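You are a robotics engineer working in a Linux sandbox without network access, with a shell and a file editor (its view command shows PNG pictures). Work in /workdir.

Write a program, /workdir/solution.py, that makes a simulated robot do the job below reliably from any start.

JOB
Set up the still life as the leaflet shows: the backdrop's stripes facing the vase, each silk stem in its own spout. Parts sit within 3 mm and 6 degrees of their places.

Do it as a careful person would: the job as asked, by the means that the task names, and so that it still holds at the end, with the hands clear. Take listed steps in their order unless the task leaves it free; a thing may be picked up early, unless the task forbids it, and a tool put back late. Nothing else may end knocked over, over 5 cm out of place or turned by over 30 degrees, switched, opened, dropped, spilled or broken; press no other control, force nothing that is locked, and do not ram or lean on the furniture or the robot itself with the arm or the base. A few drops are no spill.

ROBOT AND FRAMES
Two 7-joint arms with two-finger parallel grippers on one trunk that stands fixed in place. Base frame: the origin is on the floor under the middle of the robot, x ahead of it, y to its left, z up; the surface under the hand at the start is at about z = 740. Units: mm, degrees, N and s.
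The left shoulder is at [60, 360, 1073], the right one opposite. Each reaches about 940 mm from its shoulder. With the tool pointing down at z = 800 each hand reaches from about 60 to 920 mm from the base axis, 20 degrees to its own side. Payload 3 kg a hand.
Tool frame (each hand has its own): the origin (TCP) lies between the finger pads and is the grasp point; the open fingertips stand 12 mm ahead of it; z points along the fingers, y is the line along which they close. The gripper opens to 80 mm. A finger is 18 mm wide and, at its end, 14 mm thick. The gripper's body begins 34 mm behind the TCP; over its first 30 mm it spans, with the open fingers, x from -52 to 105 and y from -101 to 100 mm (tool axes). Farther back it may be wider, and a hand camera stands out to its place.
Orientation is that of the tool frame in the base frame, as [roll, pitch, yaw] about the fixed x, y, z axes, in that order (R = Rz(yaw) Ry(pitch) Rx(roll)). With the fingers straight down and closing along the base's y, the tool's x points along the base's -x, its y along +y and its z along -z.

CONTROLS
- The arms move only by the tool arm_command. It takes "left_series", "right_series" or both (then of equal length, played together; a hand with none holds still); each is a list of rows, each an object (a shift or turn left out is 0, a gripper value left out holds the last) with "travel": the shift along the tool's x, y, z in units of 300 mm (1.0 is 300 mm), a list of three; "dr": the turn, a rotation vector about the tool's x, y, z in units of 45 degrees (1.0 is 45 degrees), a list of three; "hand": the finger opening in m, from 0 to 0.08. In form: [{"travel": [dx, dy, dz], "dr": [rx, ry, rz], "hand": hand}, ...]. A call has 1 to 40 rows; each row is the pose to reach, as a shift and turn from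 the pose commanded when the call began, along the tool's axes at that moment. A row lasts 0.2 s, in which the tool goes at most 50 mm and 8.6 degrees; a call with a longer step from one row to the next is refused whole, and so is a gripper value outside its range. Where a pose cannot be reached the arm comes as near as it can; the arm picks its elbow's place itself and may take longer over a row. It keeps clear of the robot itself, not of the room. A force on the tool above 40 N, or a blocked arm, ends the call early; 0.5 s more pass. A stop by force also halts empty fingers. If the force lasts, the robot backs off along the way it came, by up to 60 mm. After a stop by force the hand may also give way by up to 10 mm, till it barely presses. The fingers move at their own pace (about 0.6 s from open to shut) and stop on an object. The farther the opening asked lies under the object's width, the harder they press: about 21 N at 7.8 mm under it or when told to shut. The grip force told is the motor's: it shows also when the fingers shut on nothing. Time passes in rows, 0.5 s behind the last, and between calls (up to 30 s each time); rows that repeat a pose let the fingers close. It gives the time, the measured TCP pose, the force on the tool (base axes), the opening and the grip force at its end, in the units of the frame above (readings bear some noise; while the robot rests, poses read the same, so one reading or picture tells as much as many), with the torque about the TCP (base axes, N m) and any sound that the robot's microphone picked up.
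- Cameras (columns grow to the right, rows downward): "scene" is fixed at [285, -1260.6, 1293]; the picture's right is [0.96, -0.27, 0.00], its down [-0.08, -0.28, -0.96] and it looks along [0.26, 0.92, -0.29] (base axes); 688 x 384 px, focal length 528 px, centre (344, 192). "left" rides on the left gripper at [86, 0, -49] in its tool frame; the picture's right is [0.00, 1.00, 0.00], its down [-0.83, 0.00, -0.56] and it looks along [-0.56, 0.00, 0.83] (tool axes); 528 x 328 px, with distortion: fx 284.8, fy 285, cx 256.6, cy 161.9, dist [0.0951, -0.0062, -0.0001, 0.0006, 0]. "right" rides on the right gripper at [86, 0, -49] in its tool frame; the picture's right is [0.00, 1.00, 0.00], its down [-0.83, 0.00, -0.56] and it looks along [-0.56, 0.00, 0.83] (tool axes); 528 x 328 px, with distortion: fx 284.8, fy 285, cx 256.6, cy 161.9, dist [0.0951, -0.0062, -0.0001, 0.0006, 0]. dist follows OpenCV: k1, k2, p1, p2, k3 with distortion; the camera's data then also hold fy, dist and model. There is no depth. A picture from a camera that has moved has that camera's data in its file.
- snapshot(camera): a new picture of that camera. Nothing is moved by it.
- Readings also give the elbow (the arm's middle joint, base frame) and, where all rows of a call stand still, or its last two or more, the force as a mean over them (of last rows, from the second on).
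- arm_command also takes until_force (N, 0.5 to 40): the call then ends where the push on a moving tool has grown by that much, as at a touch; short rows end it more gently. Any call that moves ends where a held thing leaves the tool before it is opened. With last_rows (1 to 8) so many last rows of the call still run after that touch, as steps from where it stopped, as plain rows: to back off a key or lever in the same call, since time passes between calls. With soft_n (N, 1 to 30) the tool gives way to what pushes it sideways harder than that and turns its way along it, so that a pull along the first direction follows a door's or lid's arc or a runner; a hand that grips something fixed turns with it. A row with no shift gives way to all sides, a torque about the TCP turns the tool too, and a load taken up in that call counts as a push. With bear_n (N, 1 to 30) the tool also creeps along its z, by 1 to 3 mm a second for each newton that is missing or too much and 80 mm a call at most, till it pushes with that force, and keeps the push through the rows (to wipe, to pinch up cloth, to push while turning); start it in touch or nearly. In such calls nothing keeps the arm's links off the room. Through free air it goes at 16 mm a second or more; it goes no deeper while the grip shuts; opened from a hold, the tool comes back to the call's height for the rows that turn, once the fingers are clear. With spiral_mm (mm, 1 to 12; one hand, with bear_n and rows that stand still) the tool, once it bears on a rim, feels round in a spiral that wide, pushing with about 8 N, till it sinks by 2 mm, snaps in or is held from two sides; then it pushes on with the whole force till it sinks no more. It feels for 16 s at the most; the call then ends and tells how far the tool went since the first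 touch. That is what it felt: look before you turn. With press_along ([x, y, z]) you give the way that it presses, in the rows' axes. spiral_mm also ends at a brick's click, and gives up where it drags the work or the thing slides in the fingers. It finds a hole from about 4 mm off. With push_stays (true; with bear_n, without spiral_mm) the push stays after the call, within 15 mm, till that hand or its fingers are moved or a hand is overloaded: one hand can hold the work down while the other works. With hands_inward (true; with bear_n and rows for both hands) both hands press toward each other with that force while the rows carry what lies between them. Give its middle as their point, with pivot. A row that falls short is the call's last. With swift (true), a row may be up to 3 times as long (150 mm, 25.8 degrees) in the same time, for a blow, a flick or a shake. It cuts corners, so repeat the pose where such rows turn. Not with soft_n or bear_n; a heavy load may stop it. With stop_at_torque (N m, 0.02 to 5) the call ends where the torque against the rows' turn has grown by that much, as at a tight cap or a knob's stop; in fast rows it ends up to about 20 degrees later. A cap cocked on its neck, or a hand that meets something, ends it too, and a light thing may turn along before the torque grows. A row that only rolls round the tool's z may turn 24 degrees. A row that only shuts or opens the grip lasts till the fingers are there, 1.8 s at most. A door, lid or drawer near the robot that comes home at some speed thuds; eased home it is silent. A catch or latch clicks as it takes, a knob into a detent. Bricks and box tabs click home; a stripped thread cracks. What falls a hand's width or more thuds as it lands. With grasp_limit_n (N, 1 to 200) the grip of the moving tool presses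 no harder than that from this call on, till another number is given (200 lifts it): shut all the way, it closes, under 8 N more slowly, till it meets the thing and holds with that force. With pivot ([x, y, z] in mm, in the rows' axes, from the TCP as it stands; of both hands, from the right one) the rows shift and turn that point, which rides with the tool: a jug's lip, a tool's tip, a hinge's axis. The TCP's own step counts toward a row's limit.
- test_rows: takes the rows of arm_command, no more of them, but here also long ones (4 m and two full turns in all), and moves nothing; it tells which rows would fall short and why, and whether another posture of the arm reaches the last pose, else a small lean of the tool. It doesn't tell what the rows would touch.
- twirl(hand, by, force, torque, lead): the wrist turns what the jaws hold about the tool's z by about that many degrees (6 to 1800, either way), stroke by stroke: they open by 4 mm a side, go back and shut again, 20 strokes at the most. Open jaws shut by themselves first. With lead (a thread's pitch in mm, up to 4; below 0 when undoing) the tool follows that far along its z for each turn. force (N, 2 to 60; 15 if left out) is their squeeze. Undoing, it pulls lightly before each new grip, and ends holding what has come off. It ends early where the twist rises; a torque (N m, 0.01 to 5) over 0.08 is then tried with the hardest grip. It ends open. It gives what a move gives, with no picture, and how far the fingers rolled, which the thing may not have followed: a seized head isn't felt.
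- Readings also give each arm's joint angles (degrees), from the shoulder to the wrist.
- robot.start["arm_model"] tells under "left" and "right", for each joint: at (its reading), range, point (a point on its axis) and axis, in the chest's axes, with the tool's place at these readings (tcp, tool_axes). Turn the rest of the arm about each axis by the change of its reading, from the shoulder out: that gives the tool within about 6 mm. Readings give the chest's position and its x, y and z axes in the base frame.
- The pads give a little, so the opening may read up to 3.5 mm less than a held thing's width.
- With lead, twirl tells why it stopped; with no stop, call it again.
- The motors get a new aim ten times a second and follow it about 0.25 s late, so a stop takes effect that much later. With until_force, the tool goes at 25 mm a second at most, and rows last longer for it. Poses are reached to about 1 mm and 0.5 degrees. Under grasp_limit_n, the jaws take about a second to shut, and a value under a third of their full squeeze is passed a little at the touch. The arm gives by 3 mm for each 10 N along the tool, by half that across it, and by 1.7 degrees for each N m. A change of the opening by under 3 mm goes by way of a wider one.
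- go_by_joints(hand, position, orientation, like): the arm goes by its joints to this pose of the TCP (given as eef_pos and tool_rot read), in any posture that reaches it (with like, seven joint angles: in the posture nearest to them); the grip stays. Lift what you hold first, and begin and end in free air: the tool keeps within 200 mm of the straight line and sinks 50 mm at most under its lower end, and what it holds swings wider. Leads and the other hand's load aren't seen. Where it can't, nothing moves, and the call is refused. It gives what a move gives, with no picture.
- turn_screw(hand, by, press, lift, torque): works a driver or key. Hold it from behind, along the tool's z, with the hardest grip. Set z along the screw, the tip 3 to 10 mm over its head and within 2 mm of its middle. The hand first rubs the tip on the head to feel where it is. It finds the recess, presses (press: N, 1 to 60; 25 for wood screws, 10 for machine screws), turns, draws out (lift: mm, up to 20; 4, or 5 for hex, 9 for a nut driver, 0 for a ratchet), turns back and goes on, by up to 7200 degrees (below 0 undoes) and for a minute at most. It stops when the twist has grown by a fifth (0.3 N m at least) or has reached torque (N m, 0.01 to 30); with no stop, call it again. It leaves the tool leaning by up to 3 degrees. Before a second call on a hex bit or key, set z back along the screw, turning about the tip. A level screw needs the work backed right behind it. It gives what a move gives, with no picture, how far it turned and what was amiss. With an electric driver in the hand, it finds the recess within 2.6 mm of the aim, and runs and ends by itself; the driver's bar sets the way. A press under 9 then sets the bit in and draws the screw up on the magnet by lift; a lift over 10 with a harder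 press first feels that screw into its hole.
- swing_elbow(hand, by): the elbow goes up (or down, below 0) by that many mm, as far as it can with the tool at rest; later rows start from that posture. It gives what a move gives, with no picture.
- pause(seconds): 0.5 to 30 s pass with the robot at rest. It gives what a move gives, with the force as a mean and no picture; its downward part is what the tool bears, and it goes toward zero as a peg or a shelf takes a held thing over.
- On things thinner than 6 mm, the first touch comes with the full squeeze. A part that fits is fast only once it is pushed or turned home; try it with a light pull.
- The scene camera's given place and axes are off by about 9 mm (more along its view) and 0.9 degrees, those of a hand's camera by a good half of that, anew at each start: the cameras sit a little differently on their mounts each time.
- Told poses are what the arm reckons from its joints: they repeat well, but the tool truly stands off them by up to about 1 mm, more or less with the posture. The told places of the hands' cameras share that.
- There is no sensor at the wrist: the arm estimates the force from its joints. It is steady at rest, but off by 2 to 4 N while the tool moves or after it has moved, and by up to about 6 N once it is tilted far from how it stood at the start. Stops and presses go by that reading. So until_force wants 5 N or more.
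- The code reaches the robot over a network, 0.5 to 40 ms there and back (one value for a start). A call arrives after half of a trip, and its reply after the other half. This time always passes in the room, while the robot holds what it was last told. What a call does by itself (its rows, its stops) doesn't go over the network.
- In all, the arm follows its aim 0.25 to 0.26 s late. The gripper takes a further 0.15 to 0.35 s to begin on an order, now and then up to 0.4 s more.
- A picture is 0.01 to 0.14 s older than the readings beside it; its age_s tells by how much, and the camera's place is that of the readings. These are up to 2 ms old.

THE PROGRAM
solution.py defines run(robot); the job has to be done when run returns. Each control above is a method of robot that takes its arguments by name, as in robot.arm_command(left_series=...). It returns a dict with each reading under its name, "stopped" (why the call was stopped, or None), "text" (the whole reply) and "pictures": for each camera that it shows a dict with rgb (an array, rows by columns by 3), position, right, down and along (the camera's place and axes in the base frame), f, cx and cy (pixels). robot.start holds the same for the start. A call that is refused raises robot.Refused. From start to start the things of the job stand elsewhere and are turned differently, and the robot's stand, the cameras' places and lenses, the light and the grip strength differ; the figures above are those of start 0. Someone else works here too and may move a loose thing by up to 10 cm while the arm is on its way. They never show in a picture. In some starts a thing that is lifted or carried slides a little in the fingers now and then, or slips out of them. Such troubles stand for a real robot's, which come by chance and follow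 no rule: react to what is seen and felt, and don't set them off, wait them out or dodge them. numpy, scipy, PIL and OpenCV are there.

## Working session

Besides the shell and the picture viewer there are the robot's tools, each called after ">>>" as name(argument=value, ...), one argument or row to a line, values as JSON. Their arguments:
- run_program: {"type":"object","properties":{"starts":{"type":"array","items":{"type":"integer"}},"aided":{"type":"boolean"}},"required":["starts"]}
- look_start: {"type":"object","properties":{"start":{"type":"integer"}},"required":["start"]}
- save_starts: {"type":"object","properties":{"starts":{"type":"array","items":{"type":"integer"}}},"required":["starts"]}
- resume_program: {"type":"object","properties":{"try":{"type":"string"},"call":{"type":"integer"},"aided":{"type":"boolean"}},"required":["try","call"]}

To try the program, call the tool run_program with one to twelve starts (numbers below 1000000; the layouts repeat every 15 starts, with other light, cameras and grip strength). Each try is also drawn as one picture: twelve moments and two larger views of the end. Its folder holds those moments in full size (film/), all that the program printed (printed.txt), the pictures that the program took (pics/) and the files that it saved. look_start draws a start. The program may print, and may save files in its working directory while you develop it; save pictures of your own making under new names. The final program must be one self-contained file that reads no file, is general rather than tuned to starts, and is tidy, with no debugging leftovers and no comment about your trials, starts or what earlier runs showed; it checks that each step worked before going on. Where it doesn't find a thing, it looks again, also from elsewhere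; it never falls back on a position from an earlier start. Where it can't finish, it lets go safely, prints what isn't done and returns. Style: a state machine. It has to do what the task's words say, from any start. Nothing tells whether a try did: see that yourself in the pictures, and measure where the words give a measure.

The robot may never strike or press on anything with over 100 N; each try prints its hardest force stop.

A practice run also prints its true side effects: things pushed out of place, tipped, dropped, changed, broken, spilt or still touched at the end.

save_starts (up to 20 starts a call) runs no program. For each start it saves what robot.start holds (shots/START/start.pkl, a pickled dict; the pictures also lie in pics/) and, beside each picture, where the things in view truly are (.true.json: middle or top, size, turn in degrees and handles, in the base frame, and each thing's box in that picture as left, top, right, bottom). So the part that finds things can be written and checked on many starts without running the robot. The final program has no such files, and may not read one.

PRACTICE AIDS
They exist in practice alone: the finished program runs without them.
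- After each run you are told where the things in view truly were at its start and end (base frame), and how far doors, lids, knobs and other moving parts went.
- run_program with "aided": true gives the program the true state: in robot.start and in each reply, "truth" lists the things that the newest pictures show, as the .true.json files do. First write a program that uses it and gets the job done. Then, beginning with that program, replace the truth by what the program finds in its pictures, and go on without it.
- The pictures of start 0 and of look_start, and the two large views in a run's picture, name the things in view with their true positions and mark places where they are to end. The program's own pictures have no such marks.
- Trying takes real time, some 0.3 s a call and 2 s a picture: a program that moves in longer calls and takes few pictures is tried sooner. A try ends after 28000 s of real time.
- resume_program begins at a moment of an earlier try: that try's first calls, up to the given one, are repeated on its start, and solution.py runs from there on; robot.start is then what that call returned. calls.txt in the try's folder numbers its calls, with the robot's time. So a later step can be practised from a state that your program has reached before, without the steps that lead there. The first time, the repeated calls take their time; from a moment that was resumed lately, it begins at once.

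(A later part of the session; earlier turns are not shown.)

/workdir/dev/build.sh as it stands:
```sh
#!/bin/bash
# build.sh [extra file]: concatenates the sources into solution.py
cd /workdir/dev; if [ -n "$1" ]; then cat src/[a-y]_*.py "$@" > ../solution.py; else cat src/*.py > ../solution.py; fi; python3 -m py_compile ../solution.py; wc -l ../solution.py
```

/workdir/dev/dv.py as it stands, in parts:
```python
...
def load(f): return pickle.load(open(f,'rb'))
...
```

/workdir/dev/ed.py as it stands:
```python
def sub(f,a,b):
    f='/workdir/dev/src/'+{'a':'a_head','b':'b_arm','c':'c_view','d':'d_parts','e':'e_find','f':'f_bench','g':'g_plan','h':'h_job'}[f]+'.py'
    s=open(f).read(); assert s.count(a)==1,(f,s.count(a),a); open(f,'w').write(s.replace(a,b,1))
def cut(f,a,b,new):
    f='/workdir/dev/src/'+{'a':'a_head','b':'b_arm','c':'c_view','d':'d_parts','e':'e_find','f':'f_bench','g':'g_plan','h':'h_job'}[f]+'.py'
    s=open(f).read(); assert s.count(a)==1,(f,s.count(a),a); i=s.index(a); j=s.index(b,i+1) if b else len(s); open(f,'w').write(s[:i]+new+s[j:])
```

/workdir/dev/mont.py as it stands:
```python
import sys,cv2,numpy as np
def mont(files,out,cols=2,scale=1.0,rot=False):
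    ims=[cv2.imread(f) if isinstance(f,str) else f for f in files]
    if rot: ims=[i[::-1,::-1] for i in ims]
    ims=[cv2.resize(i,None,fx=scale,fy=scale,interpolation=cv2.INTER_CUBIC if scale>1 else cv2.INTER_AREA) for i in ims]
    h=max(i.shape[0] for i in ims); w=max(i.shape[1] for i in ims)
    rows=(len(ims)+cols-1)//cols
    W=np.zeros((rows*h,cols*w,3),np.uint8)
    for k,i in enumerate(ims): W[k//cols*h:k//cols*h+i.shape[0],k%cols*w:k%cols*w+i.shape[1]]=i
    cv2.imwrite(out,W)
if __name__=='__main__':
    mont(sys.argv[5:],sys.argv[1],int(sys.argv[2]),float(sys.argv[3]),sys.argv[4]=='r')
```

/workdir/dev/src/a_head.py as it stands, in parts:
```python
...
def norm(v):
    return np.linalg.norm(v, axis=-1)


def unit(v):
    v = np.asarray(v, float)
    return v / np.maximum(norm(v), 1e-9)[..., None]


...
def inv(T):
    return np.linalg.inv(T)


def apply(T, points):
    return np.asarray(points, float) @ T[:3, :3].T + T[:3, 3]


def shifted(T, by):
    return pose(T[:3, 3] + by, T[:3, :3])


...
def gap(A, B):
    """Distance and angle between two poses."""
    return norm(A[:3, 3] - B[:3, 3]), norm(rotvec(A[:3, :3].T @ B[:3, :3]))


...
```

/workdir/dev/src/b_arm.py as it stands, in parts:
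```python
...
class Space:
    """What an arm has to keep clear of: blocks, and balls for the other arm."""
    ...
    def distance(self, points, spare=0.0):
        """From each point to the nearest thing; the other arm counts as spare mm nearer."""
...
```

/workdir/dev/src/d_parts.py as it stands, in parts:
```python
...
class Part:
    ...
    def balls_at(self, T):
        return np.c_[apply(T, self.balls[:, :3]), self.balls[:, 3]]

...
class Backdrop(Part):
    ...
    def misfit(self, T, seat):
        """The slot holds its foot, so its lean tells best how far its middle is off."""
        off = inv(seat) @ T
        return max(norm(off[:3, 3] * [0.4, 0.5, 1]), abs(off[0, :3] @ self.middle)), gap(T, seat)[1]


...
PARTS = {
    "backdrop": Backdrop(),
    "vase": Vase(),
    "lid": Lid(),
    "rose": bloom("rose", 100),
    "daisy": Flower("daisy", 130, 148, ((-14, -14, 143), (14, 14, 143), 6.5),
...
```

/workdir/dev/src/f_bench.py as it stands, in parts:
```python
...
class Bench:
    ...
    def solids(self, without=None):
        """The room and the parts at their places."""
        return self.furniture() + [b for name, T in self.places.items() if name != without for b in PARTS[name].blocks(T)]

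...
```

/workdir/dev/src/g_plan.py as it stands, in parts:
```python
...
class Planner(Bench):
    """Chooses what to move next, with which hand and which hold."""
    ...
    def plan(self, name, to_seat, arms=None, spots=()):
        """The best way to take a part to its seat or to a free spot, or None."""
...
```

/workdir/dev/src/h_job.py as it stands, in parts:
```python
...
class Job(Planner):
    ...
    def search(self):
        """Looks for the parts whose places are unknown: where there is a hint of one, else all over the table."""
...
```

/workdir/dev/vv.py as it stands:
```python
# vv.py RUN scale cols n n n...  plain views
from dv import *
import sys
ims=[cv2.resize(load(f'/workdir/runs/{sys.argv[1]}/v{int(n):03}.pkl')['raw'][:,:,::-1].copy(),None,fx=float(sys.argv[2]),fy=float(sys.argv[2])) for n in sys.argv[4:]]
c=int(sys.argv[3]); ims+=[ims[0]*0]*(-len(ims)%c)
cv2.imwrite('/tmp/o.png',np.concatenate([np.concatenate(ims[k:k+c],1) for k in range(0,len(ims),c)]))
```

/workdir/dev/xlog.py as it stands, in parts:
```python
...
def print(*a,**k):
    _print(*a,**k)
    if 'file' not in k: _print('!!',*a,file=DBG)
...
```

View /tmp/o.png

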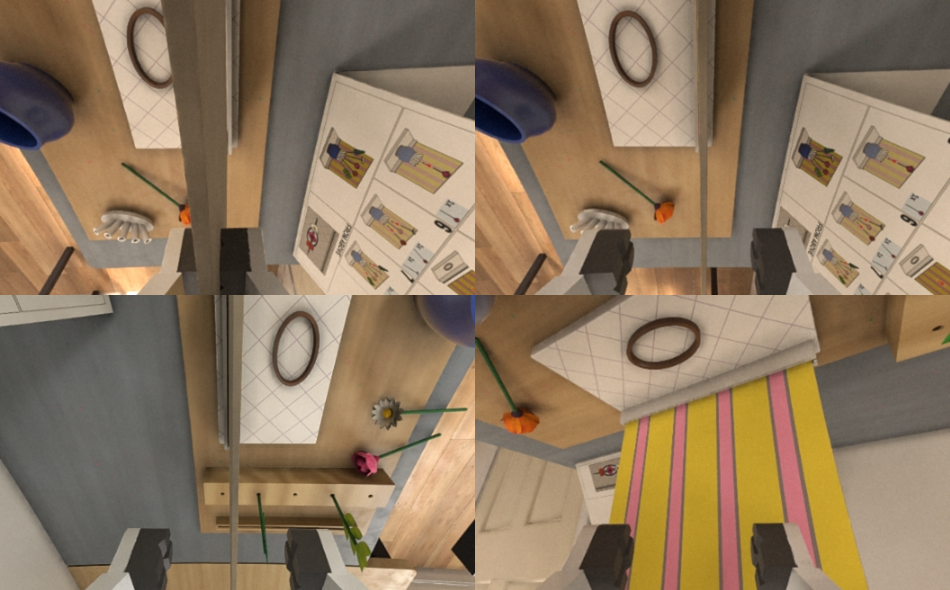

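```bash
cd /workdir/dev; cat > t78.py <<'EOF'
from dv import *
import glob,re
for d in sorted(glob.glob('/workdir/runs/03[89]_*')+glob.glob('/workdir/runs/04[0-9]_*')):
    L=open(d+'/debug.txt').read().split('\n'); F=load(d+'/fits.pkl'); fits=F['fits']; S=F['stage']
    st='';name='';rows=[]
    for l in L:
        m=re.match(r'(\w+) #\d+ t(\d+)(.*)',l)
        if m:
            st=m[1]
            if st=='fetch': name=m[3].split()[2]
            if st=='leave' and name=='backdrop': rows.append([[],[]])
        if st=='leave' and name=='backdrop' and ' T[' in l: rows[-1][0].append(float(re.search(r' T\[\s*([-\d.]+)',l)[1])-58)
        if st=='check' and name=='backdrop' and 'backdrop_seated' in l:
            T=inv(S)@fits[int(re.search(r'fit#(\d+)',l)[1])]['T']; rows[-1][1].append((125*T[0,2],T[0,3]-58))
    for t,m in rows:
        if abs(t[-1])<2.5: print(d.split('/')[-1][1:3],d[-3:],'true %+.1f -> %+.1f'%(t[0],t[-1]),' '.join('lean%+.2f foot%+.1f |'%x for x in m))
EOF
python3 t78.py | sort -k6,6g
```

```text
39 307 true -0.4 -> -2.4 lean-1.05 foot-1.1 | lean-0.75 foot-1.3 | lean-0.76 foot-1.3 |
40 465 true -0.8 -> -1.8 lean-0.70 foot-1.5 | lean-0.63 foot-1.3 |
38 418 true +0.4 -> -1.6 lean-1.72 foot+0.1 | lean-1.33 foot-0.5 | lean-1.27 foot-0.7 |
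40 466 true +0.4 -> -1.6 lean-2.08 foot+0.0 | lean-1.57 foot-0.4 | lean-1.57 foot-0.4 |
39 450 true +0.6 -> -1.4 lean-0.88 foot-1.4 |
39 450 true -0.4 -> -1.4 lean-2.23 foot+0.5 | lean-2.05 foot+0.2 | lean-1.87 foot-0.2 |
40 468 true +0.7 -> -1.3 lean-1.26 foot-0.4 | lean-1.28 foot-0.5 | lean-1.26 foot-0.5 |
40 468 true +0.7 -> -1.3 lean-2.59 foot+0.3 | lean-1.09 foot+0.0 |
40 468 true -0.3 -> -1.3 lean-1.70 foot+0.2 | lean-1.46 foot-0.4 | lean-1.50 foot-0.4 |
39 455 true +0.1 -> -0.9 lean+0.08 foot-0.1 |
40 478 true -0.9 -> -0.9 lean-0.22 foot-0.5 |
39 307 true -0.4 -> -0.4 lean+0.82 foot-1.0 |
39 417 true +0.6 -> -0.4 lean+0.19 foot+0.1 |
38 417 true -0.3 -> -0.3 lean-0.18 foot-0.1 |
38 414 true +0.0 -> +0.0 lean+0.55 foot+0.0 |
39 303 true +0.0 -> +0.0 lean+0.43 foot-1.0 |
39 412 true -1.0 -> +0.0 lean+0.47 foot-0.1 |
39 452 true +0.0 -> +0.0 lean-0.12 foot-0.4 |
38 412 true +0.1 -> +0.1 lean-0.06 foot-0.2 |
38 419 true +0.1 -> +0.1 lean+0.87 foot-1.3 |
39 414 true +0.1 -> +0.1 lean-0.20 foot+0.6 |
39 459 true +0.1 -> +0.1 lean+0.26 foot-0.3 |
39 461 true +0.1 -> +0.1 lean+0.01 foot+0.1 |
40 469 true +0.1 -> +0.1 lean+0.32 foot-0.3 |
40 473 true +0.1 -> +0.1 lean+0.76 foot-1.2 |
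38 407 true +0.2 -> +0.2 lean+0.51 foot+0.2 |
38 432 true +0.2 -> +0.2 lean+0.47 foot+0.2 |
40 471 true +0.2 -> +0.2 lean+0.09 foot-0.0 |
40 474 true +0.2 -> +0.2 lean+0.96 foot-0.1 |
38 410 true +0.3 -> +0.3 lean+0.38 foot-0.5 |
38 416 true +0.3 -> +0.3 lean+0.39 foot-0.1 |
38 429 true +0.3 -> +0.3 lean-0.08 foot+0.1 |
39 416 true +0.3 -> +0.3 lean+0.49 foot-0.8 |
39 418 true +0.3 -> +0.3 lean+0.55 foot-0.1 |
40 477 true +0.3 -> +0.3 lean+0.09 foot-0.3 |
38 418 true +0.4 -> +0.4 lean+0.28 foot-0.7 |
40 466 true +0.4 -> +0.4 lean+0.85 foot-0.6 |
40 467 true +0.4 -> +0.4 lean+0.34 foot-0.5 |
40 472 true +0.4 -> +0.4 lean+0.50 foot-0.9 |
40 472 true +0.4 -> +0.4 lean+0.61 foot-1.1 | lean+0.72 foot-1.2 | lean+0.80 foot-1.3 |
38 408 true +0.5 -> +0.5 lean+0.37 foot+0.4 |
38 413 true +0.9 -> +0.9 lean+0.70 foot-0.4 |
40 470 true +1.1 -> +1.1 lean+0.71 foot-0.3 |
40 478 true +0.1 -> +1.1 lean+1.72 foot-0.9 | lean+2.11 foot-1.1 | lean+2.03 foot-1.0 |
40 478 true -0.9 -> +1.1 lean+2.31 foot-1.0 | lean+2.54 foot-1.1 | lean+2.36 foot-1.0 |
39 307 true -0.4 -> +1.6 lean+1.79 foot+0.6 | lean+2.17 foot-0.1 | lean+2.34 foot-0.4 |
39 307 true -0.4 -> +1.6 lean+2.59 foot-1.1 | lean+3.13 foot-1.5 | lean+3.00 foot-1.4 |
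39 303 true +0.0 -> +2.0 lean+2.23 foot+0.1 | lean+2.88 foot-0.8 | lean+2.89 foot-1.1 |
38 419 true +0.1 -> +2.1 lean+1.91 foot+0.3 | lean+2.56 foot-0.8 | lean+2.68 foot-0.9 |
40 473 true +0.1 -> +2.1 lean+2.53 foot-0.2 | lean+2.60 foot-0.5 | lean+2.61 foot-0.4 |
40 478 true +0.1 -> +2.1 lean+2.44 foot-0.6 | lean+2.73 foot-0.8 | lean+2.63 foot-0.8 |
40 465 true +0.2 -> +2.2 lean+2.84 foot-1.0 | lean+3.13 foot-1.3 | lean+3.14 foot-1.3 |
39 416 true +0.3 -> +2.3 lean+2.38 foot-0.8 | lean+2.63 foot-1.1 | lean+2.65 foot-1.2 |
40 477 true +1.3 -> +2.3 lean+2.27 foot+0.4 | lean+2.96 foot-0.5 | lean+2.88 foot-0.5 |
40 467 true +0.4 -> +2.4 lean+2.21 foot-0.5 | lean+2.67 foot-0.8 | lean+2.56 foot-0.9 |
40 467 true +0.4 -> +2.4 lean+2.46 foot+0.3 | lean+2.93 foot-0.6 | lean+2.92 foot-0.7 |
40 472 true +1.4 -> +2.4 lean+3.16 foot-0.0 | lean+3.43 foot-0.8 | lean+3.44 foot-1.0 |
```

```bash
cd /workdir/dev; cat > /tmp/e4.py <<'EOF'
from ed import *
sub('d', '''        """The slot holds its foot, so its lean tells best how far its middle is off."""
        off = inv(seat) @ T
        return max(norm(off[:3, 3] * [0.4, 0.5, 1]), abs(off[0, :3] @ self.middle)), gap(T, seat)[1]
''', '''        """The slot holds its foot, so its top tells best whether it is balanced; if it is not, it sags on."""
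        off = inv(seat) @ T
        return max(norm(off[:3, 3] * [0.4, 0.5, 1]), 0.6 * abs(apply(off, 250 * Z)[0])), gap(T, seat)[1]
''')
EOF
PYTHONPATH=. python3 /tmp/e4.py; ./build.sh xlog.py; cat dv.py t10.py; ls ../runs/040_start474/state*; ./lg 040_start474 'inspect_part.*fern' 75 150 | grep -v 'view\|cmd.*op1[01]' | head -60
```

```text
2438 ../solution.py
import pickle,glob,json,os,time
for _f in sorted(glob.glob('/workdir/dev/src/[a-y]_*.py')): exec(compile(open(_f).read(),_f,'exec'))
np.set_printoptions(suppress=True,precision=2,linewidth=170)
from mont import mont
def load(f): return pickle.load(open(f,'rb'))
def draw(view,items,s=2,crop=None):
    im=cv2.resize(np.clip(view.raw,0,255).astype(np.uint8)[:,:,::-1],None,fx=s,fy=s,interpolation=cv2.INTER_CUBIC)
    allp=[]
    for shape,T in items:
        for pts,al,col,w in shape.features(view,T):
            px=view.project(pts); px=px[view.shows(px,view.depth(pts))]; allp.append(px)
            for p in px: cv2.circle(im,tuple(np.round(((p+.5)*s-.5)*8).astype(int)),6,(0,0,255) if w==0 else (255,0,0),-1,cv2.LINE_AA,3)
    if crop:
        c=np.concatenate(allp); c=((c.min(0)+c.max(0))/2*s).astype(int); x=np.clip(c[0]-crop[0]//2,0,im.shape[1]-crop[0]); y=np.clip(c[1]-crop[1]//2,0,im.shape[0]-crop[1]); im=im[y:y+crop[1],x:x+crop[0]]
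    return im
def rect(v,o,a,b,n,m,step):
    g=np.array(o,float)+np.arange(n)[None,:,None]*step*np.array(a,float)+np.arange(m)[:,None,None]*step*np.array(b,float)
    uv=v.project(g).astype(np.float32); return cv2.remap(np.clip(v.raw,0,255).astype(np.uint8),uv[...,0],uv[...,1],cv2.INTER_CUBIC)[:,:,::-1]
def grid(im,step,s=10):
    im=im.copy(); n=int(round(s/step)); o=im.copy()
    for k in range(0,im.shape[1],n): o[:,k]=(0,0,255) if k//n%5==0 else (255,255,0)
    for k in range(0,im.shape[0],n): o[k,:]=(0,0,255) if k//n%5==0 else (255,255,0)
    return cv2.addWeighted(im,.7,o,.3,0)
def shapefit(make,par,T,views,names=None,iters=4,reach=2.5,fixed=()):
    """offline: refine shape parameters"""
    par=np.array(par,float)
    for it in range(iters):
        JJ=[];rr=[];ww=[]
        for v in views:
            base=list(make(par).features(v,T))
            alts=[]
            for k in range(len(par)):
                q=par.copy(); q[k]+=.05; alts.append(list(make(q).features(v,T)))
            for i,f in enumerate(base):
                pts,sl,off,st=feel_edges(v,*f,reach)
                if len(pts)==0: continue
                J=np.zeros((len(pts),len(par)))
                for k in range(len(par)):
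                    P2,A2=alts[k][i][:2]
                    if len(P2)==0: continue
                    j=np.argmin(((pts[:,None]-P2[None])**2).sum(-1),1); d=P2[j]-pts; d-=A2[j]*(d*A2[j]).sum(1)[:,None]
                    x=(d*sl).sum(1)/.05; J[:,k]=np.where(norm(d)<.5,x,0)
                JJ.append(J); rr.append(off); ww.append(np.minimum(st/max(np.median(st),.008),1)**2)
        J=np.concatenate(JJ); r=np.concatenate(rr); w0=np.concatenate(ww); st=np.zeros(len(par))
        reg=np.array([1e6 if k in fixed else .5 for k in range(len(par))])
        for sc in (2,1,.6,.6):
            w=w0/(1+((r-J@st)/sc)**2)**2; st=np.linalg.solve((J.T*w)@J+np.diag(reg),(J.T*w)@r)
        par+=st
    return par
def truth(s):
    T={}
    for c in ['scene','left','right']:
        for t in json.load(open(f'/workdir/shots/{s}/pics/000_{c}.true.json'))['things']: T[t['name']]=t
    return T
def stage_true(s):
    c=truth(s)['silk fern']['centre']; return np.array([c[0]-10,c[1]-225,768.])
def fat(d):
    v=View.__new__(View); v.__dict__.update(d); v.raw=v.raw.astype(np.float32); v.open_to=v.open_to.astype(np.float32); v.channels={}; return v
def survey(k):
    f=[f for f in glob.glob('/workdir/runs/01[01]_start*/survey.pkl') if int(f.split('start')[1].split('/')[0])%15==k][0]
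    d=load(f); d['views']=[fat(v) for v in d['views']]; return d
def bgr(v,mask=False):
    im=np.clip(v.raw,0,255).astype(np.uint8)[:,:,::-1].copy()
    if mask: im[v.open_to<60]//=3
    return im
from dv import *
import sys
class FakeRobot:
    def __init__(s,k): s.start=load(f'/workdir/shots/{k}/start.pkl')
NM={'rose':'silk rose','daisy':'silk daisy','poppy':'silk poppy'}
LAY=load('layouts.pkl')
for k in map(int,sys.argv[1:]) if sys.argv[1:] else range(15):
    b=Planner(FakeRobot(k)); b.stage,b.leaflet,P=LAY[k]; b.places=dict(P); b.searching=False; txt=[]
    if k==12:
        b.places['daisy']=b.stage@pose((4,274.6,-13),axes((.973,-.225,.052),-Z)); b.places['poppy']=b.stage@pose((-71,386,-28),axes((.10,-.14,.985),-X))
    for name in PARTS:
        for _ in range(7):
            t=time.time()
            m=b.next_move(name)
            if not m: txt.append(f'FAIL {name}'); b.places[name]=b.seat_of(name); break
            g=m.hold
            txt.append(f"{m.name}{'' if m.to_seat else '->ASIDE'} {m.arm.name[0]} {m.cost:.0f}"+(f" o{m.grip.opening} s{g[2,3]:.0f} b{-np.degrees(np.arcsin(g[2,2])):.0f}" if m.name in STEMS else '')+f" {time.time()-t:.0f}s")
            b.places[m.name]=m.goal if m.to_seat else m.part.settled(m.goal); txt[-1]+="" if m.to_seat else str(apply(inv(b.stage)@m.goal,m.part.middle)[:2].round())
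            if m.to_seat: break
    print(k,*txt,sep=' | ',flush=True)
../runs/040_start474/state067.pkl
../runs/040_start474/state098.pkl
../runs/040_start474/state153.pkl
../runs/040_start474/state173.pkl
../runs/040_start474/state217.pkl
../runs/040_start474/state266.pkl
../runs/040_start474/state302.pkl
../runs/040_start474/state333.pkl
../runs/040_start474/state349.pkl
../runs/040_start474/state367.pkl
../runs/040_start474/state384.pkl
../runs/040_start474/state402.pkl
../runs/040_start474/state418.pkl
../runs/040_start474/state435.pkl
../runs/040_start474/state451.pkl
../runs/040_start474/state468.pkl
../runs/040_start474/state484.pkl
../runs/040_start474/state500.pkl
../runs/040_start474/state518.pkl
../runs/040_start474/state535.pkl
../runs/040_start474/state552.pkl
../runs/040_start474/state568.pkl
../runs/040_start474/state584.pkl
../runs/040_start474/state600.pkl
../runs/040_start474/state618.pkl
../runs/040_start474/state634.pkl
inspect_part #266 t413 r415 cpu35 fern left ASIDE c145 o11 hold[-0.7 -2.6 69.2] z[0.24 0.88 -0.41]
 . fit#69 fern_seated v[65, 66] sh0.54 met[68, 109] d[-0.6 0.6 0.6] r[0. -0.1 -1.8] [9.2 224.6 -10.3] z[-0.01 0.01 1.] y[0.01 1. -0.]
fetch #273 t426 r426 cpu37 fern left ASIDE c148 o11 hold[-0.7 -2.6 69.2] z[0.24 0.88 -0.41]
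 . fit#73 fern_seated v[65, 66, 67] sh0.53 met[73, 107, 66] d[-0.1 0.6 0.1] r[0.1 0.4 0.7] [8.9 224.1 -10.2] z[-0. 0.01 1.] y[0. -1. 0.01]
grasp #279 t438 r435 cpu37 
 . #285 cmd left rows5 op3.9 F[0.1, 2.6, 1.8] T[10.2 225.9 67.1] yaw-89 B[9.7 225.4 69.8] yaw-91 
 . #287 cmd left rows6 op3.9 F[0.2, 2.0, -0.6] T[10.2 225.9 122.1] yaw-89 B[9.3 223.8 123.7] yaw-91 
examine #287 t446 r446 cpu37 
carry #287 t446 r446 cpu37 fern left ASIDE c148 o11 hold[-1. -3.5 69.6] z[0.24 0.88 -0.4]
 . #288 swing left to [-22. 224. 268.] err0 extra+0.4 op3.9 
 . #289 swing left to [-90. 102. 243.] err1 extra-0.0 op3.9 
 . #290 swing left to [-148. -8. 248.] err2 extra+0.2 op3.9 
 . #291 swing left to [-217. -131. 295.] err0 extra+0.1 op3.9 
 . #292 swing left to [-147. -131. 56.] err2 extra+0.1 op3.8 
lay_down #292 t454 r456 cpu38 
 . #293 cmd left rows14 op3.8 F[3.4, 1.8, 2.2] STOP row 13 (left hand): TOUCH 
 . #294 cmd left rows1 op3.8 F[0.5, 3.2, 0.7] 
leave_aside #294 t458 r461 cpu38 
 . fit#77 fern v[68, 69] sh0.74 met[162, 127] d[-2.1 -6.6 4.3] r[-3.1 -0.7 -4.] [-153.3 -208.9 -13.1] z[0.05 1. -0.01] y[1. -0.05 0.07]
 . fit#78 fern v[68, 69] sh0.74 met[162, 128] d[-0. -0. 0.8] r[-0.1 -0. -0.3] [-153.3 -208.9 -13.1] z[0.05 1. -0.01] y[1. -0.05 0.08]
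choose #302 t470 r472 cpu39 
 . place fern [-153.3 -208.8 -13.4] z[0.05 1. -0.] y[1. -0.05 -0.] [291.8 100.]
 . true silk fern [-149.8 -129.1 -13.9] 177.0 90
inspect_part #302 t470 r473 cpu40 rose left ASIDE c369 o52 hold[-17.8 -6.2 125.5] z[0.99 0.07 -0.14]
 . fit#80 rose v[70, 71] sh0.91 met[98, 91] d[-0. 0.3 0.9] r[0.1 -0.1 -0.] [115.6 91.8 -13.6] z[0.21 0.98 0.05] y[-0.98 0.21 0.]
 . fit#81 rose v[70, 71] sh0.92 met[101, 91] d[0.7 -0.4 1.] r[-0. -0. 0.] [115.7 90.6 -14.3] z[0.21 0.98 0.05] y[-0.98 0.21 0.]
fetch #311 t487 r487 cpu41 rose left ASIDE c399 o52 hold[-17.8 -0.6 125.5] z[0.99 0.03 -0.14]
 . #312 cmd left rows10 op52.4 F[0.4, 1.3, 0.7] 
 . fit#82 rose v[70, 71, 72] sh0.82 met[98, 91, 68] d[-0.7 0.3 0.] r[0.1 0.1 0.] [115.2 90.7 -13.8] z[0.21 0.97 0.05] y[-0.89 0.22 -0.41]
 . fit#83 rose v[70, 71, 72] sh0.82 met[97, 92, 68] d[0.2 -0. 1.2] r[-0.1 -0.2 0.] [115.2 90.5 -13.9] z[0.21 0.98 0.06] y[-0.89 0.22 -0.41]
grasp #316 t495 r494 cpu41 
 . #317 cmd left rows4 op52.4 F[-1.5, 3.1, 0.3] 
 . #318 cmd left rows9 op52.4 F[-0.2, 2.8, 2.1] 
 . #319 cmd left rows10 op23.7 F[-1.0, 2.2, 1.3] 
 . #320 cmd left rows6 op15.8 F[1.3, 0.8, 1.9] STOP row 6 (left hand): the held thing left the tool 
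!! grasp: the rose does not come along: STOP row 6 (left hand): the held thing left the tool; the commanded pose is now the measured one
recover #320 t506 r502 cpu41 
 . #322 cmd left rows10 op52.4 F[1.2, 1.9, 2.8] 
 . #323 cmd left rows4 op52.4 F[-1.3, 1.9, 0.8] 
!! the rose is not where it should be
search #324 t517 r508 cpu42 
choose #333 t531 r521 cpu42 
 . place rose [142.5 71.1 -25.4] z[0.49 0.86 0.14] y[-0.87 0.49 0.] [217.6 82.]
 . true silk rose [177.2 131.9 -16.9] -40.0 82
 . true small rose gouache pot [77.2 727.9 -7.9] -99.0 0
reconsider #333 t531 r521 cpu43 
!! no way is found to take the rose
!! the rose is not where it should be
search #340 t547 r534 cpu44 
choose #349 t561 r548 cpu45 
reconsider #349 t561 r548 cpu45 
!! no way is found to take the rose
!! the rose is not where it should be
search #356 t577 r559 cpu47 
```

```bash
cd /workdir/dev; cat > t79.py <<'EOF'
from dv import *
import sys
class FakeRobot:
    def __init__(s,k): s.start=load(f'/workdir/shots/{k}/start.pkl')
st=load('/workdir/runs/040_start474/state302.pkl')
b=Planner(FakeRobot(9)); b.stage,b.leaflet,b.places=st['stage'],st['leaflet'],dict(st['places']); b.searching=False
T=b.places['rose']; part=PARTS['rose']; grips=part.grips; part.grips=grips[:2]
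way=unit(T[:3,2]*[1,1,0]); side=np.cross(Z,way)
print(inv(b.stage)@T)
for d,x in [(30,0),(60,0),(90,0),(120,0),(150,0),(180,0),(60,10),(90,20),(120,25),(150,30),(180,38)]:
    P=shifted(T,d*way+x*side); b.places['rose']=P; t=time.time()
    m=b.plan('rose',False); s=part.balls_at(P)
    print(d,x,apply(inv(b.stage)@P,[0*Z,122*Z]).round().tolist(),'room %.1f'%(Space(b.solids('rose')).distance(s[:,:3])-s[:,3]).min(),m and (m.arm.name,round(m.cost),m.hold[:3,3].round(1),(m.start@m.hold)[:3,2].round(2)),round(time.time()-t))
EOF
python3 t79.py; python3 vv.py 040_start474 0.9 2 70 71 72 73
```

```text
[[  0.01  -0.98   0.21 115.71]
 [  0.05   0.21   0.98  90.8 ]
 [ -1.     0.     0.05 -13.67]
 [  0.     0.     0.     1.  ]]
30 0 [[122.0, 120.0, -14.0], [148.0, 239.0, -7.0]] room 1.1 None 0
60 0 [[128.0, 149.0, -14.0], [154.0, 268.0, -7.0]] room 1.1 None 0
90 0 [[135.0, 179.0, -14.0], [161.0, 298.0, -7.0]] room 1.1 ('left', 331, array([-9.,  0., 95.]), array([ 0.41, -0.04, -0.91])) 0
120 0 [[141.0, 208.0, -14.0], [167.0, 327.0, -7.0]] room 1.1 ('left', 323, array([-9.,  0., 71.]), array([ 0.41, -0.04, -0.91])) 0
150 0 [[148.0, 237.0, -14.0], [173.0, 356.0, -7.0]] room 1.1 ('left', 343, array([-9.,  0., 41.]), array([ 0.41, -0.04, -0.91])) 0
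180 0 [[154.0, 267.0, -14.0], [180.0, 386.0, -7.0]] room 1.1 None 0
60 10 [[119.0, 152.0, -14.0], [145.0, 271.0, -7.0]] room 0.2 None 0
90 20 [[115.0, 183.0, -14.0], [141.0, 302.0, -7.0]] room 0.2 ('left', 332, array([-8.8,  0. , 96.9]), array([ 0.26, -0.22, -0.94])) 0
120 25 [[117.0, 213.0, -14.0], [143.0, 332.0, -7.0]] room 0.2 None 0
150 30 [[118.0, 244.0, -14.0], [144.0, 363.0, -7.0]] room 0.2 None 0
180 38 [[117.0, 275.0, -14.0], [143.0, 394.0, -7.0]] room 0.2 ('left', 234, array([-8.8,  0. , 96.9]), array([ 0.26, -0.22, -0.94])) 0
```

View /tmp/o.png

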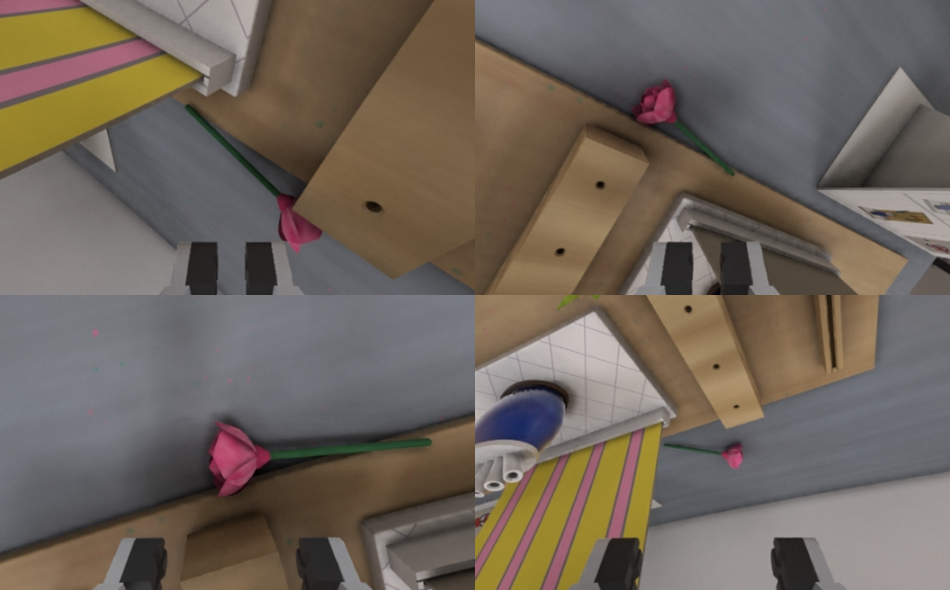

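```bash
cd /workdir/dev; ./lg 040_start468 'inspect_part.*poppy' 130 190 | grep -v 'view\|poppy v.*poppy v' | cut -c1-175 | head -90; cd ../runs; for d in */; do s=${d##*start}; s=${s%/}; if [ -f $d/debug.txt ] && [ $((s%15)) = 3 ] && [[ $d > 033 ]]; then echo "== $d"; grep '^fetch.*poppy\|!!' $d/debug.txt | sed 's/  */ /g' | cut -c1-130; fi; done
```

```text
inspect_part #411 t609 r639 cpu54 poppy left ASIDE c210 o52 hold[-10.9 10. 144.5] z[0.99 0. -0.14]
 . fit#116 poppy v[98, 99] sh0.74 met[76, 109] d[-10.4 -1.4 3.7] r[0.1 2. -0.] [-109.2 253.5 -14.6] z[0.98 0.14 0.16] y[-0.15 0.99 -0.]
 . fit#117 poppy v[98, 99] sh0.94 met[116, 121] d[-1.8 0.1 1.4] r[-0.1 0.9 -0.] [-118.4 252.2 -14.2] z[0.98 0.14 0.15] y[-0.15 0.99 -0.]
fetch #421 t630 r659 cpu59 poppy left ASIDE c197 o60 hold[-4.6 0. 144.] z[0.91 0. -0.41]
 . #422 cmd left rows10 op59.6 F[-1.7, 1.1, 0.7] 
 . fit#118 poppy v[98, 99, 100] sh0.88 met[117, 122, 75] d[-0.1 0. 0.] r[-0.1 0.1 -0.] [-118.3 252.3 -14.1] z[0.98 0.14 0.14] y[-0.1 0.95 -0.31]
 . fit#119 poppy v[98, 99, 100] sh0.89 met[117, 122, 77] d[0. 0. 0.7] r[-0. 0. -0.] [-118.4 252.3 -14.1] z[0.98 0.14 0.14] y[-0.1 0.95 -0.31]
grasp #427 t642 r666 cpu59 
 . #428 cmd left rows4 op59.6 F[-0.9, 2.4, -1.8] 
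 . #429 cmd left rows9 op59.6 F[0.2, 3.1, 1.3] 
 . #430 cmd left rows10 op35.5 F[-1.4, 3.0, 3.2] 
 . #431 cmd left rows6 op27.4 F[-0.8, 1.0, -0.5] STOP row 3 (left hand): the held thing left the tool 
!! grasp: the poppy does not come along: STOP row 3 (left hand): the held thing left the tool; the commanded pose is now the measured one
recover #431 t651 r673 cpu59 
 . #433 cmd left rows7 op20.0 F[-0.2, 2.4, -0.7] 
examine #433 t655 r677 cpu59 
carry #433 t655 r677 cpu59 poppy left ASIDE c197 o60 hold[-5.4 -0.1 144.2] z[0.91 -0. -0.41]
 . #434 swing left to [86. 215. 473.] err0 extra+1.0 op20.0 
 . #435 swing left to [44. 60. 401.] err1 extra+0.7 op20.0 
 . #436 swing left to [-33. -103. 345.] err0 extra+0.1 op20.0 
 . #437 swing left to [-168. -256. 294.] err0 extra-0.0 op20.0 
 . #438 swing left to [-96. -256. 55.] err1 extra+0.2 op20.0 
!! carry: the poppy has slipped out
recover #438 t665 r685 cpu60 
!! the poppy is not where it should be
 . #440 swing left to err2 extra+0.3 op14.4 stopped (left hand): the held thing left the tool; the commanded pose is now the measured one 
!! recover: the left arm was stopped on its way: stopped (left hand): the held thing left the tool; the commanded pose is now the measured one
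recover #440 t668 r688 cpu60 
choose #441 t670 r689 cpu60 
search #441 t670 r689 cpu60 
choose #471 t707 r718 cpu62 
 . place poppy [15. -303.6 -13.8] z[-0.92 -0.38 0.13] y[0.38 -0.92 0.] [313. 76.]
 . true silk poppy [-54.3 -332.6 -5.] -68.0 83
inspect_part #471 t707 r718 cpu62 poppy right seat c85 o11 hold[-7.4 0. 52.3] z[0.98 0. -0.17]
 . fit#122 poppy v[110, 111] sh1.00 met[126, 126] d[-0.4 0.3 0.9] r[-0. 0.1 -0.] [14.4 -304.2 -13.3] z[-0.92 -0.38 0.13] y[0.38 -0.92 0.]
 . fit#123 poppy v[110, 111] sh1.00 met[126, 126] d[-0. 0. 0.8] r[0. 0. -0.] [14.4 -304.2 -13.3] z[-0.92 -0.38 0.13] y[0.38 -0.92 0.]
fetch #477 t718 r726 cpu63 poppy right seat c85 o11 hold[-7.4 0. 52.3] z[0.98 0. -0.17]
 . #478 cmd right rows5 op11.1 F[-0.6, 1.3, 0.9] 
 . fit#124 poppy v[110, 111, 112] sh0.98 met[126, 126, 102] d[-0.1 0.2 -0.1] r[0. -0. -0.] [14.7 -304.3 -13.2] z[-0.92 -0.38 0.13] y[0.38 -0.92 0.]
 . fit#125 poppy v[110, 111, 112] sh0.98 met[126, 126, 101] d[-0.1 0. 0.7] r[0. -0. -0.] [14.8 -304.3 -13.] z[-0.92 -0.38 0.13] y[0.38 -0.92 0.]
grasp #481 t724 r730 cpu63 
 . #482 cmd right rows4 op11.1 F[-0.3, 1.0, 1.3] 
 . #483 cmd right rows9 op11.1 F[-0.9, 0.6, -0.2] 
 . #484 cmd right rows5 op4.1 F[-0.5, 0.6, -0.2] 
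 . MOVED striped backdrop [56.7 -0.6 125.] -90.0 -> [54.7 -0.6 125.] -90.0 2
 . #485 cmd right rows6 op4.1 F[-0.3, -0.6, 0.2] 
examine #485 t732 r736 cpu63 
 . #486 swing right to [-100. -265. 81.] err0 extra+0.0 op4.1 
 . #487 swing right to [-111. -192. 149.] err0 extra-0.0 op4.1 
 . #488 swing right to [-150. -61. 246.] err10 extra+0.1 op4.1 
 . fit#126 poppy v[113] sh0.78 met[28] d[-1.9 0.7 1.2] r[-0.7 -0.6 -0.] [-151.4 -38.2 177.1] z[-0.01 -0.29 0.95] y[0. 0.96 0.3]
 . fit#127 poppy v[113] sh0.94 met[32] d[-1.6 0.1 0.2] r[0.1 -0.4 -0.] [-153.1 -37.9 176.5] z[-0.02 -0.3 0.95] y[0. 0.95 0.3]
 . fit#128 poppy v[113] sh1.00 met[40] d[2.7 1.1 -1.3] r[0. 0.1 -0.] [-161.2 -36.7 174.] z[0.26 -0.3 0.92] y[0. 0.95 0.31]
 . fit#129 poppy v[113] sh1.00 met[40] d[0.3 -0. 1.] r[0. -0.2 -0.] [-160.9 -36.8 174.1] z[0.25 -0.3 0.92] y[0. 0.95 0.31]
carry #490 t738 r742 cpu63 poppy right seat c85 o11 hold[-2.9 -1. 52.4] z[0.98 0. -0.19]
 . #491 swing right to [-21. -54. 224.] err0 extra+0.1 op4.1 
align #491 t739 r743 cpu64 
 . fit#130 lid v[116] sh0.92 met[22] d[0. 0. -0.] r[-0. 0. 0.] [-21.3 1.1 80.5] z[0. 0. 1.] y[0. 1. -0.]
 . fit#131 lid v[114, 115, 116] sh0.76 met[99, 132, 24] d[-0.3 -0. -0.] r[-0. -0. 0.8] [-21.7 1. 80.5] z[0. 0. 1.] y[-0.01 1. -0.]
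 . fit#132 poppy v[114, 115, 116] sh0.64 met[28, 23, 31] d[-0.2 -0.9 0.3] r[0.1 2.7 -0.] [-21.5 -32.9 153.7] z[0.05 -0.31 0.95] y[0. 0.95 0.31]
 . fit#133 poppy v[114, 115, 116] sh0.68 met[31, 24, 33] d[-0.6 0.1 1.4] r[0.2 1.5 -0.] [-22.1 -32.7 153.6] z[0.07 -0.31 0.95] y[0. 0.95 0.31]
 . #502 cmd right rows10 op4.1 F[2.6, 0.9, -0.7] 
 . fit#134 lid v[118] sh0.81 met[97] d[0. 0. -0.] r[0. 0. -0.] [-21.7 1. 80.5] z[0. 0. 1.] y[-0.01 1. -0.]
 . fit#135 lid v[117, 118] sh0.75 met[125, 94] d[-0. -0. 0.] r[0. 0. -0.] [-21.7 1. 80.5] z[0. 0. 1.] y[-0.01 1. -0.]
 . fit#136 poppy v[117, 118, 114] sh0.73 met[28, 36, 32] d[-0.7 0.4 -0.1] r[0.1 1. 0.] [-21.5 -23.7 129.8] z[0.02 -0.31 0.95] y[-0.01 0.95 0.31]
 . fit#137 poppy v[117, 118, 114] sh0.71 met[25, 36, 33] d[-0.2 0. 1.5] r[0. 0.5 0.] [-21.8 -23.6 129.7] z[0.03 -0.31 0.95] y[-0.01 0.95 0.31]
 . #505 cmd right rows5 op4.1 F[2.3, 1.5, -0.8] 
 . fit#138 lid v[120] sh0.82 met[99] d[0. 0. -0.] r[0. 0. -0.] [-21.7 1. 80.5] z[0. 0. 1.] y[-0.01 1. -0.]
 . fit#139 lid v[119, 120] sh0.76 met[122, 95] d[-0. -0. 0.] r[0. 0. -0.] [-21.7 1. 80.5] z[0. 0. 1.] y[-0.01 1. -0.]
 . fit#140 poppy v[119, 120, 114] sh0.73 met[28, 36, 32] d[0.1 -0.1 -0.3] r[0.1 -0.1 0.] [-21.5 -23.8 130.] z[0. -0.32 0.95] y[-0.01 0.95 0.32]
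 . fit#141 poppy v[119, 120, 114] sh0.71 met[26, 36, 32] d[-0. 0. 0.8] r[-0. 0. 0.] [-21.6 -23.8 130.] z[0.01 -0.32 0.95] y[-0.01 0.95 0.32]
insert #507 t757 r765 cpu66 poppy right seat c85 o11 hold[-6.4 -0.1 52.3] z[1. 0. -0.1]
 . MOVED silk daisy [-24.3 41.4 168.] 106.0 -> [-21.3 42.4 167.] 106.0 22
 . #508 cmd right rows22 op4.1 F[1.4, 0.3, -0.1] 
leave #508 t762 r769 cpu66 
 . #509 cmd right rows3 op4.1 F[1.0, 0.6, -2.1] 
 . #510 cmd right rows5 op10.7 F[0.5, 0.9, -2.7] 
 . #511 cmd right rows6 op10.7 F[2.5, -0.4, -1.2] 
check #511 t767 r772 cpu66 
 . fit#142 lid v[121, 122, 123] sh0.71 met[140, 146, 85] d[0. 0. -0.] r[-0. -0. 0.] [-21.7 1. 80.5] z[0. 0. 1.] y[-0.01 1. -0.]
 . fit#143 poppy_seated v[121, 122, 123] sh0.76 met[72, 52, 60] d[0.2 0.6 -0.7] r[3.4 0.6 0.] [-20.9 -13.1 98.7] z[0.01 -0.37 0.93] y[-0.01 0.93 0.37]
choose #522 t784 r785 cpu67 
 . place poppy [-20.9 -13.1 98.7] z[0.01 -0.37 0.93] y[-0.01 0.93 0.37] SEATED [1.3 3.6]
 . true silk poppy [-18.3 -41.6 170.] 85.0 22
inspect_part #522 t784 r785 cpu68 sprig right seat c192 o11 hold[-1.2 -2.5 65.2] z[0.39 0.83 -0.41]
 . fit#144 sprig_seated v[124, 125] sh0.60 met[74, 69] d[1. -0.9 -0.1] r[-0.4 -1.2 0.5] [-108. 224.5 -11.9] z[-0.05 0.01 1.] y[0.01 1. -0.01]
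fetch #531 t798 r798 cpu69 sprig right seat c186 o11 hold[-1.2 -2.5 65.2] z[0.39 0.83 -0.41]
 . #532 cmd right rows5 op10.7 F[2.2, -1.1, -1.2] 
 . fit#148 sprig_seated v[124, 125, 126] sh0.57 met[68, 84, 75] d[-0.2 0.2 -0.3] r[0.3 0.3 1.1] [-108.3 224.8 -12.3] z[-0.04 0. 1.] y[-0.02 1. -0.]
grasp #536 t809 r806 cpu70 
== 033_start288/
!! the vase is not where it should be
fetch #553 t808 r944 cpu70 poppy left ASIDE c189 o60 hold[ -4.6 0. 144. ] z[ 0.91 0. -0.41]
!! grasp: the poppy does not come along: stopped in row 3 (left hand): the held thing left the tool; the commanded pose is now the
fetch #587 t869 r1007 cpu74 poppy right seat c74 o11 hold[-4.9 0. 72.9] z[ 0.98 0. -0.17]
!! The still life is set up.
== 035_start303/
fetch #1116 t1632 r1695 cpu195 poppy left ASIDE c187 o11 hold[ -9. 0. 109.] z[1. 0. 0.]
fetch #1147 t1685 r1743 cpu199 poppy right seat c77 o11 hold[-7.4 0. 52.3] z[ 0.98 0. -0.17]
!! The still life is set up.
== 038_start408/
fetch #358 t534 r850 cpu49 poppy left ASIDE c157 o11 hold[ -8.8 0. 116.9] z[ 0.98 0. -0.21]
!! the poppy is not where it should be
fetch #402 t599 r924 cpu56 poppy left ASIDE c171 o11 hold[ -9. 0. 109.] z[1. 0. 0.]
fetch #432 t652 r983 cpu60 poppy right seat c82 o11 hold[-7.4 0. 52.3] z[ 0.98 0. -0.17]
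!! The still life is set up.
== 039_start303/
!! align: the daisy is not to be made out in the hand
fetch #475 t703 r736 cpu63 poppy left ASIDE c187 o11 hold[ -9. 0. 109.] z[1. 0. 0.]
fetch #508 t756 r816 cpu66 poppy right seat c74 o11 hold[-4.9 0. 72.9] z[ 0.98 0. -0.17]
!! The still life is set up.
== 040_start468/
fetch #421 t630 r659 cpu59 poppy left ASIDE c197 o60 hold[ -4.6 0. 144. ] z[ 0.91 0. -0.41]
!! grasp: the poppy does not come along: stopped in row 3 (left hand): the held thing left the tool; the commanded pose is now the
!! carry: the poppy has slipped out
!! the poppy is not where it should be
!! recover: the left arm was stopped on its way: stopped (left hand): the held thing left the tool; the commanded pose is now the 
fetch #477 t718 r726 cpu63 poppy right seat c85 o11 hold[-7.4 0. 52.3] z[ 0.98 0. -0.17]
!! The still life is set up.
```

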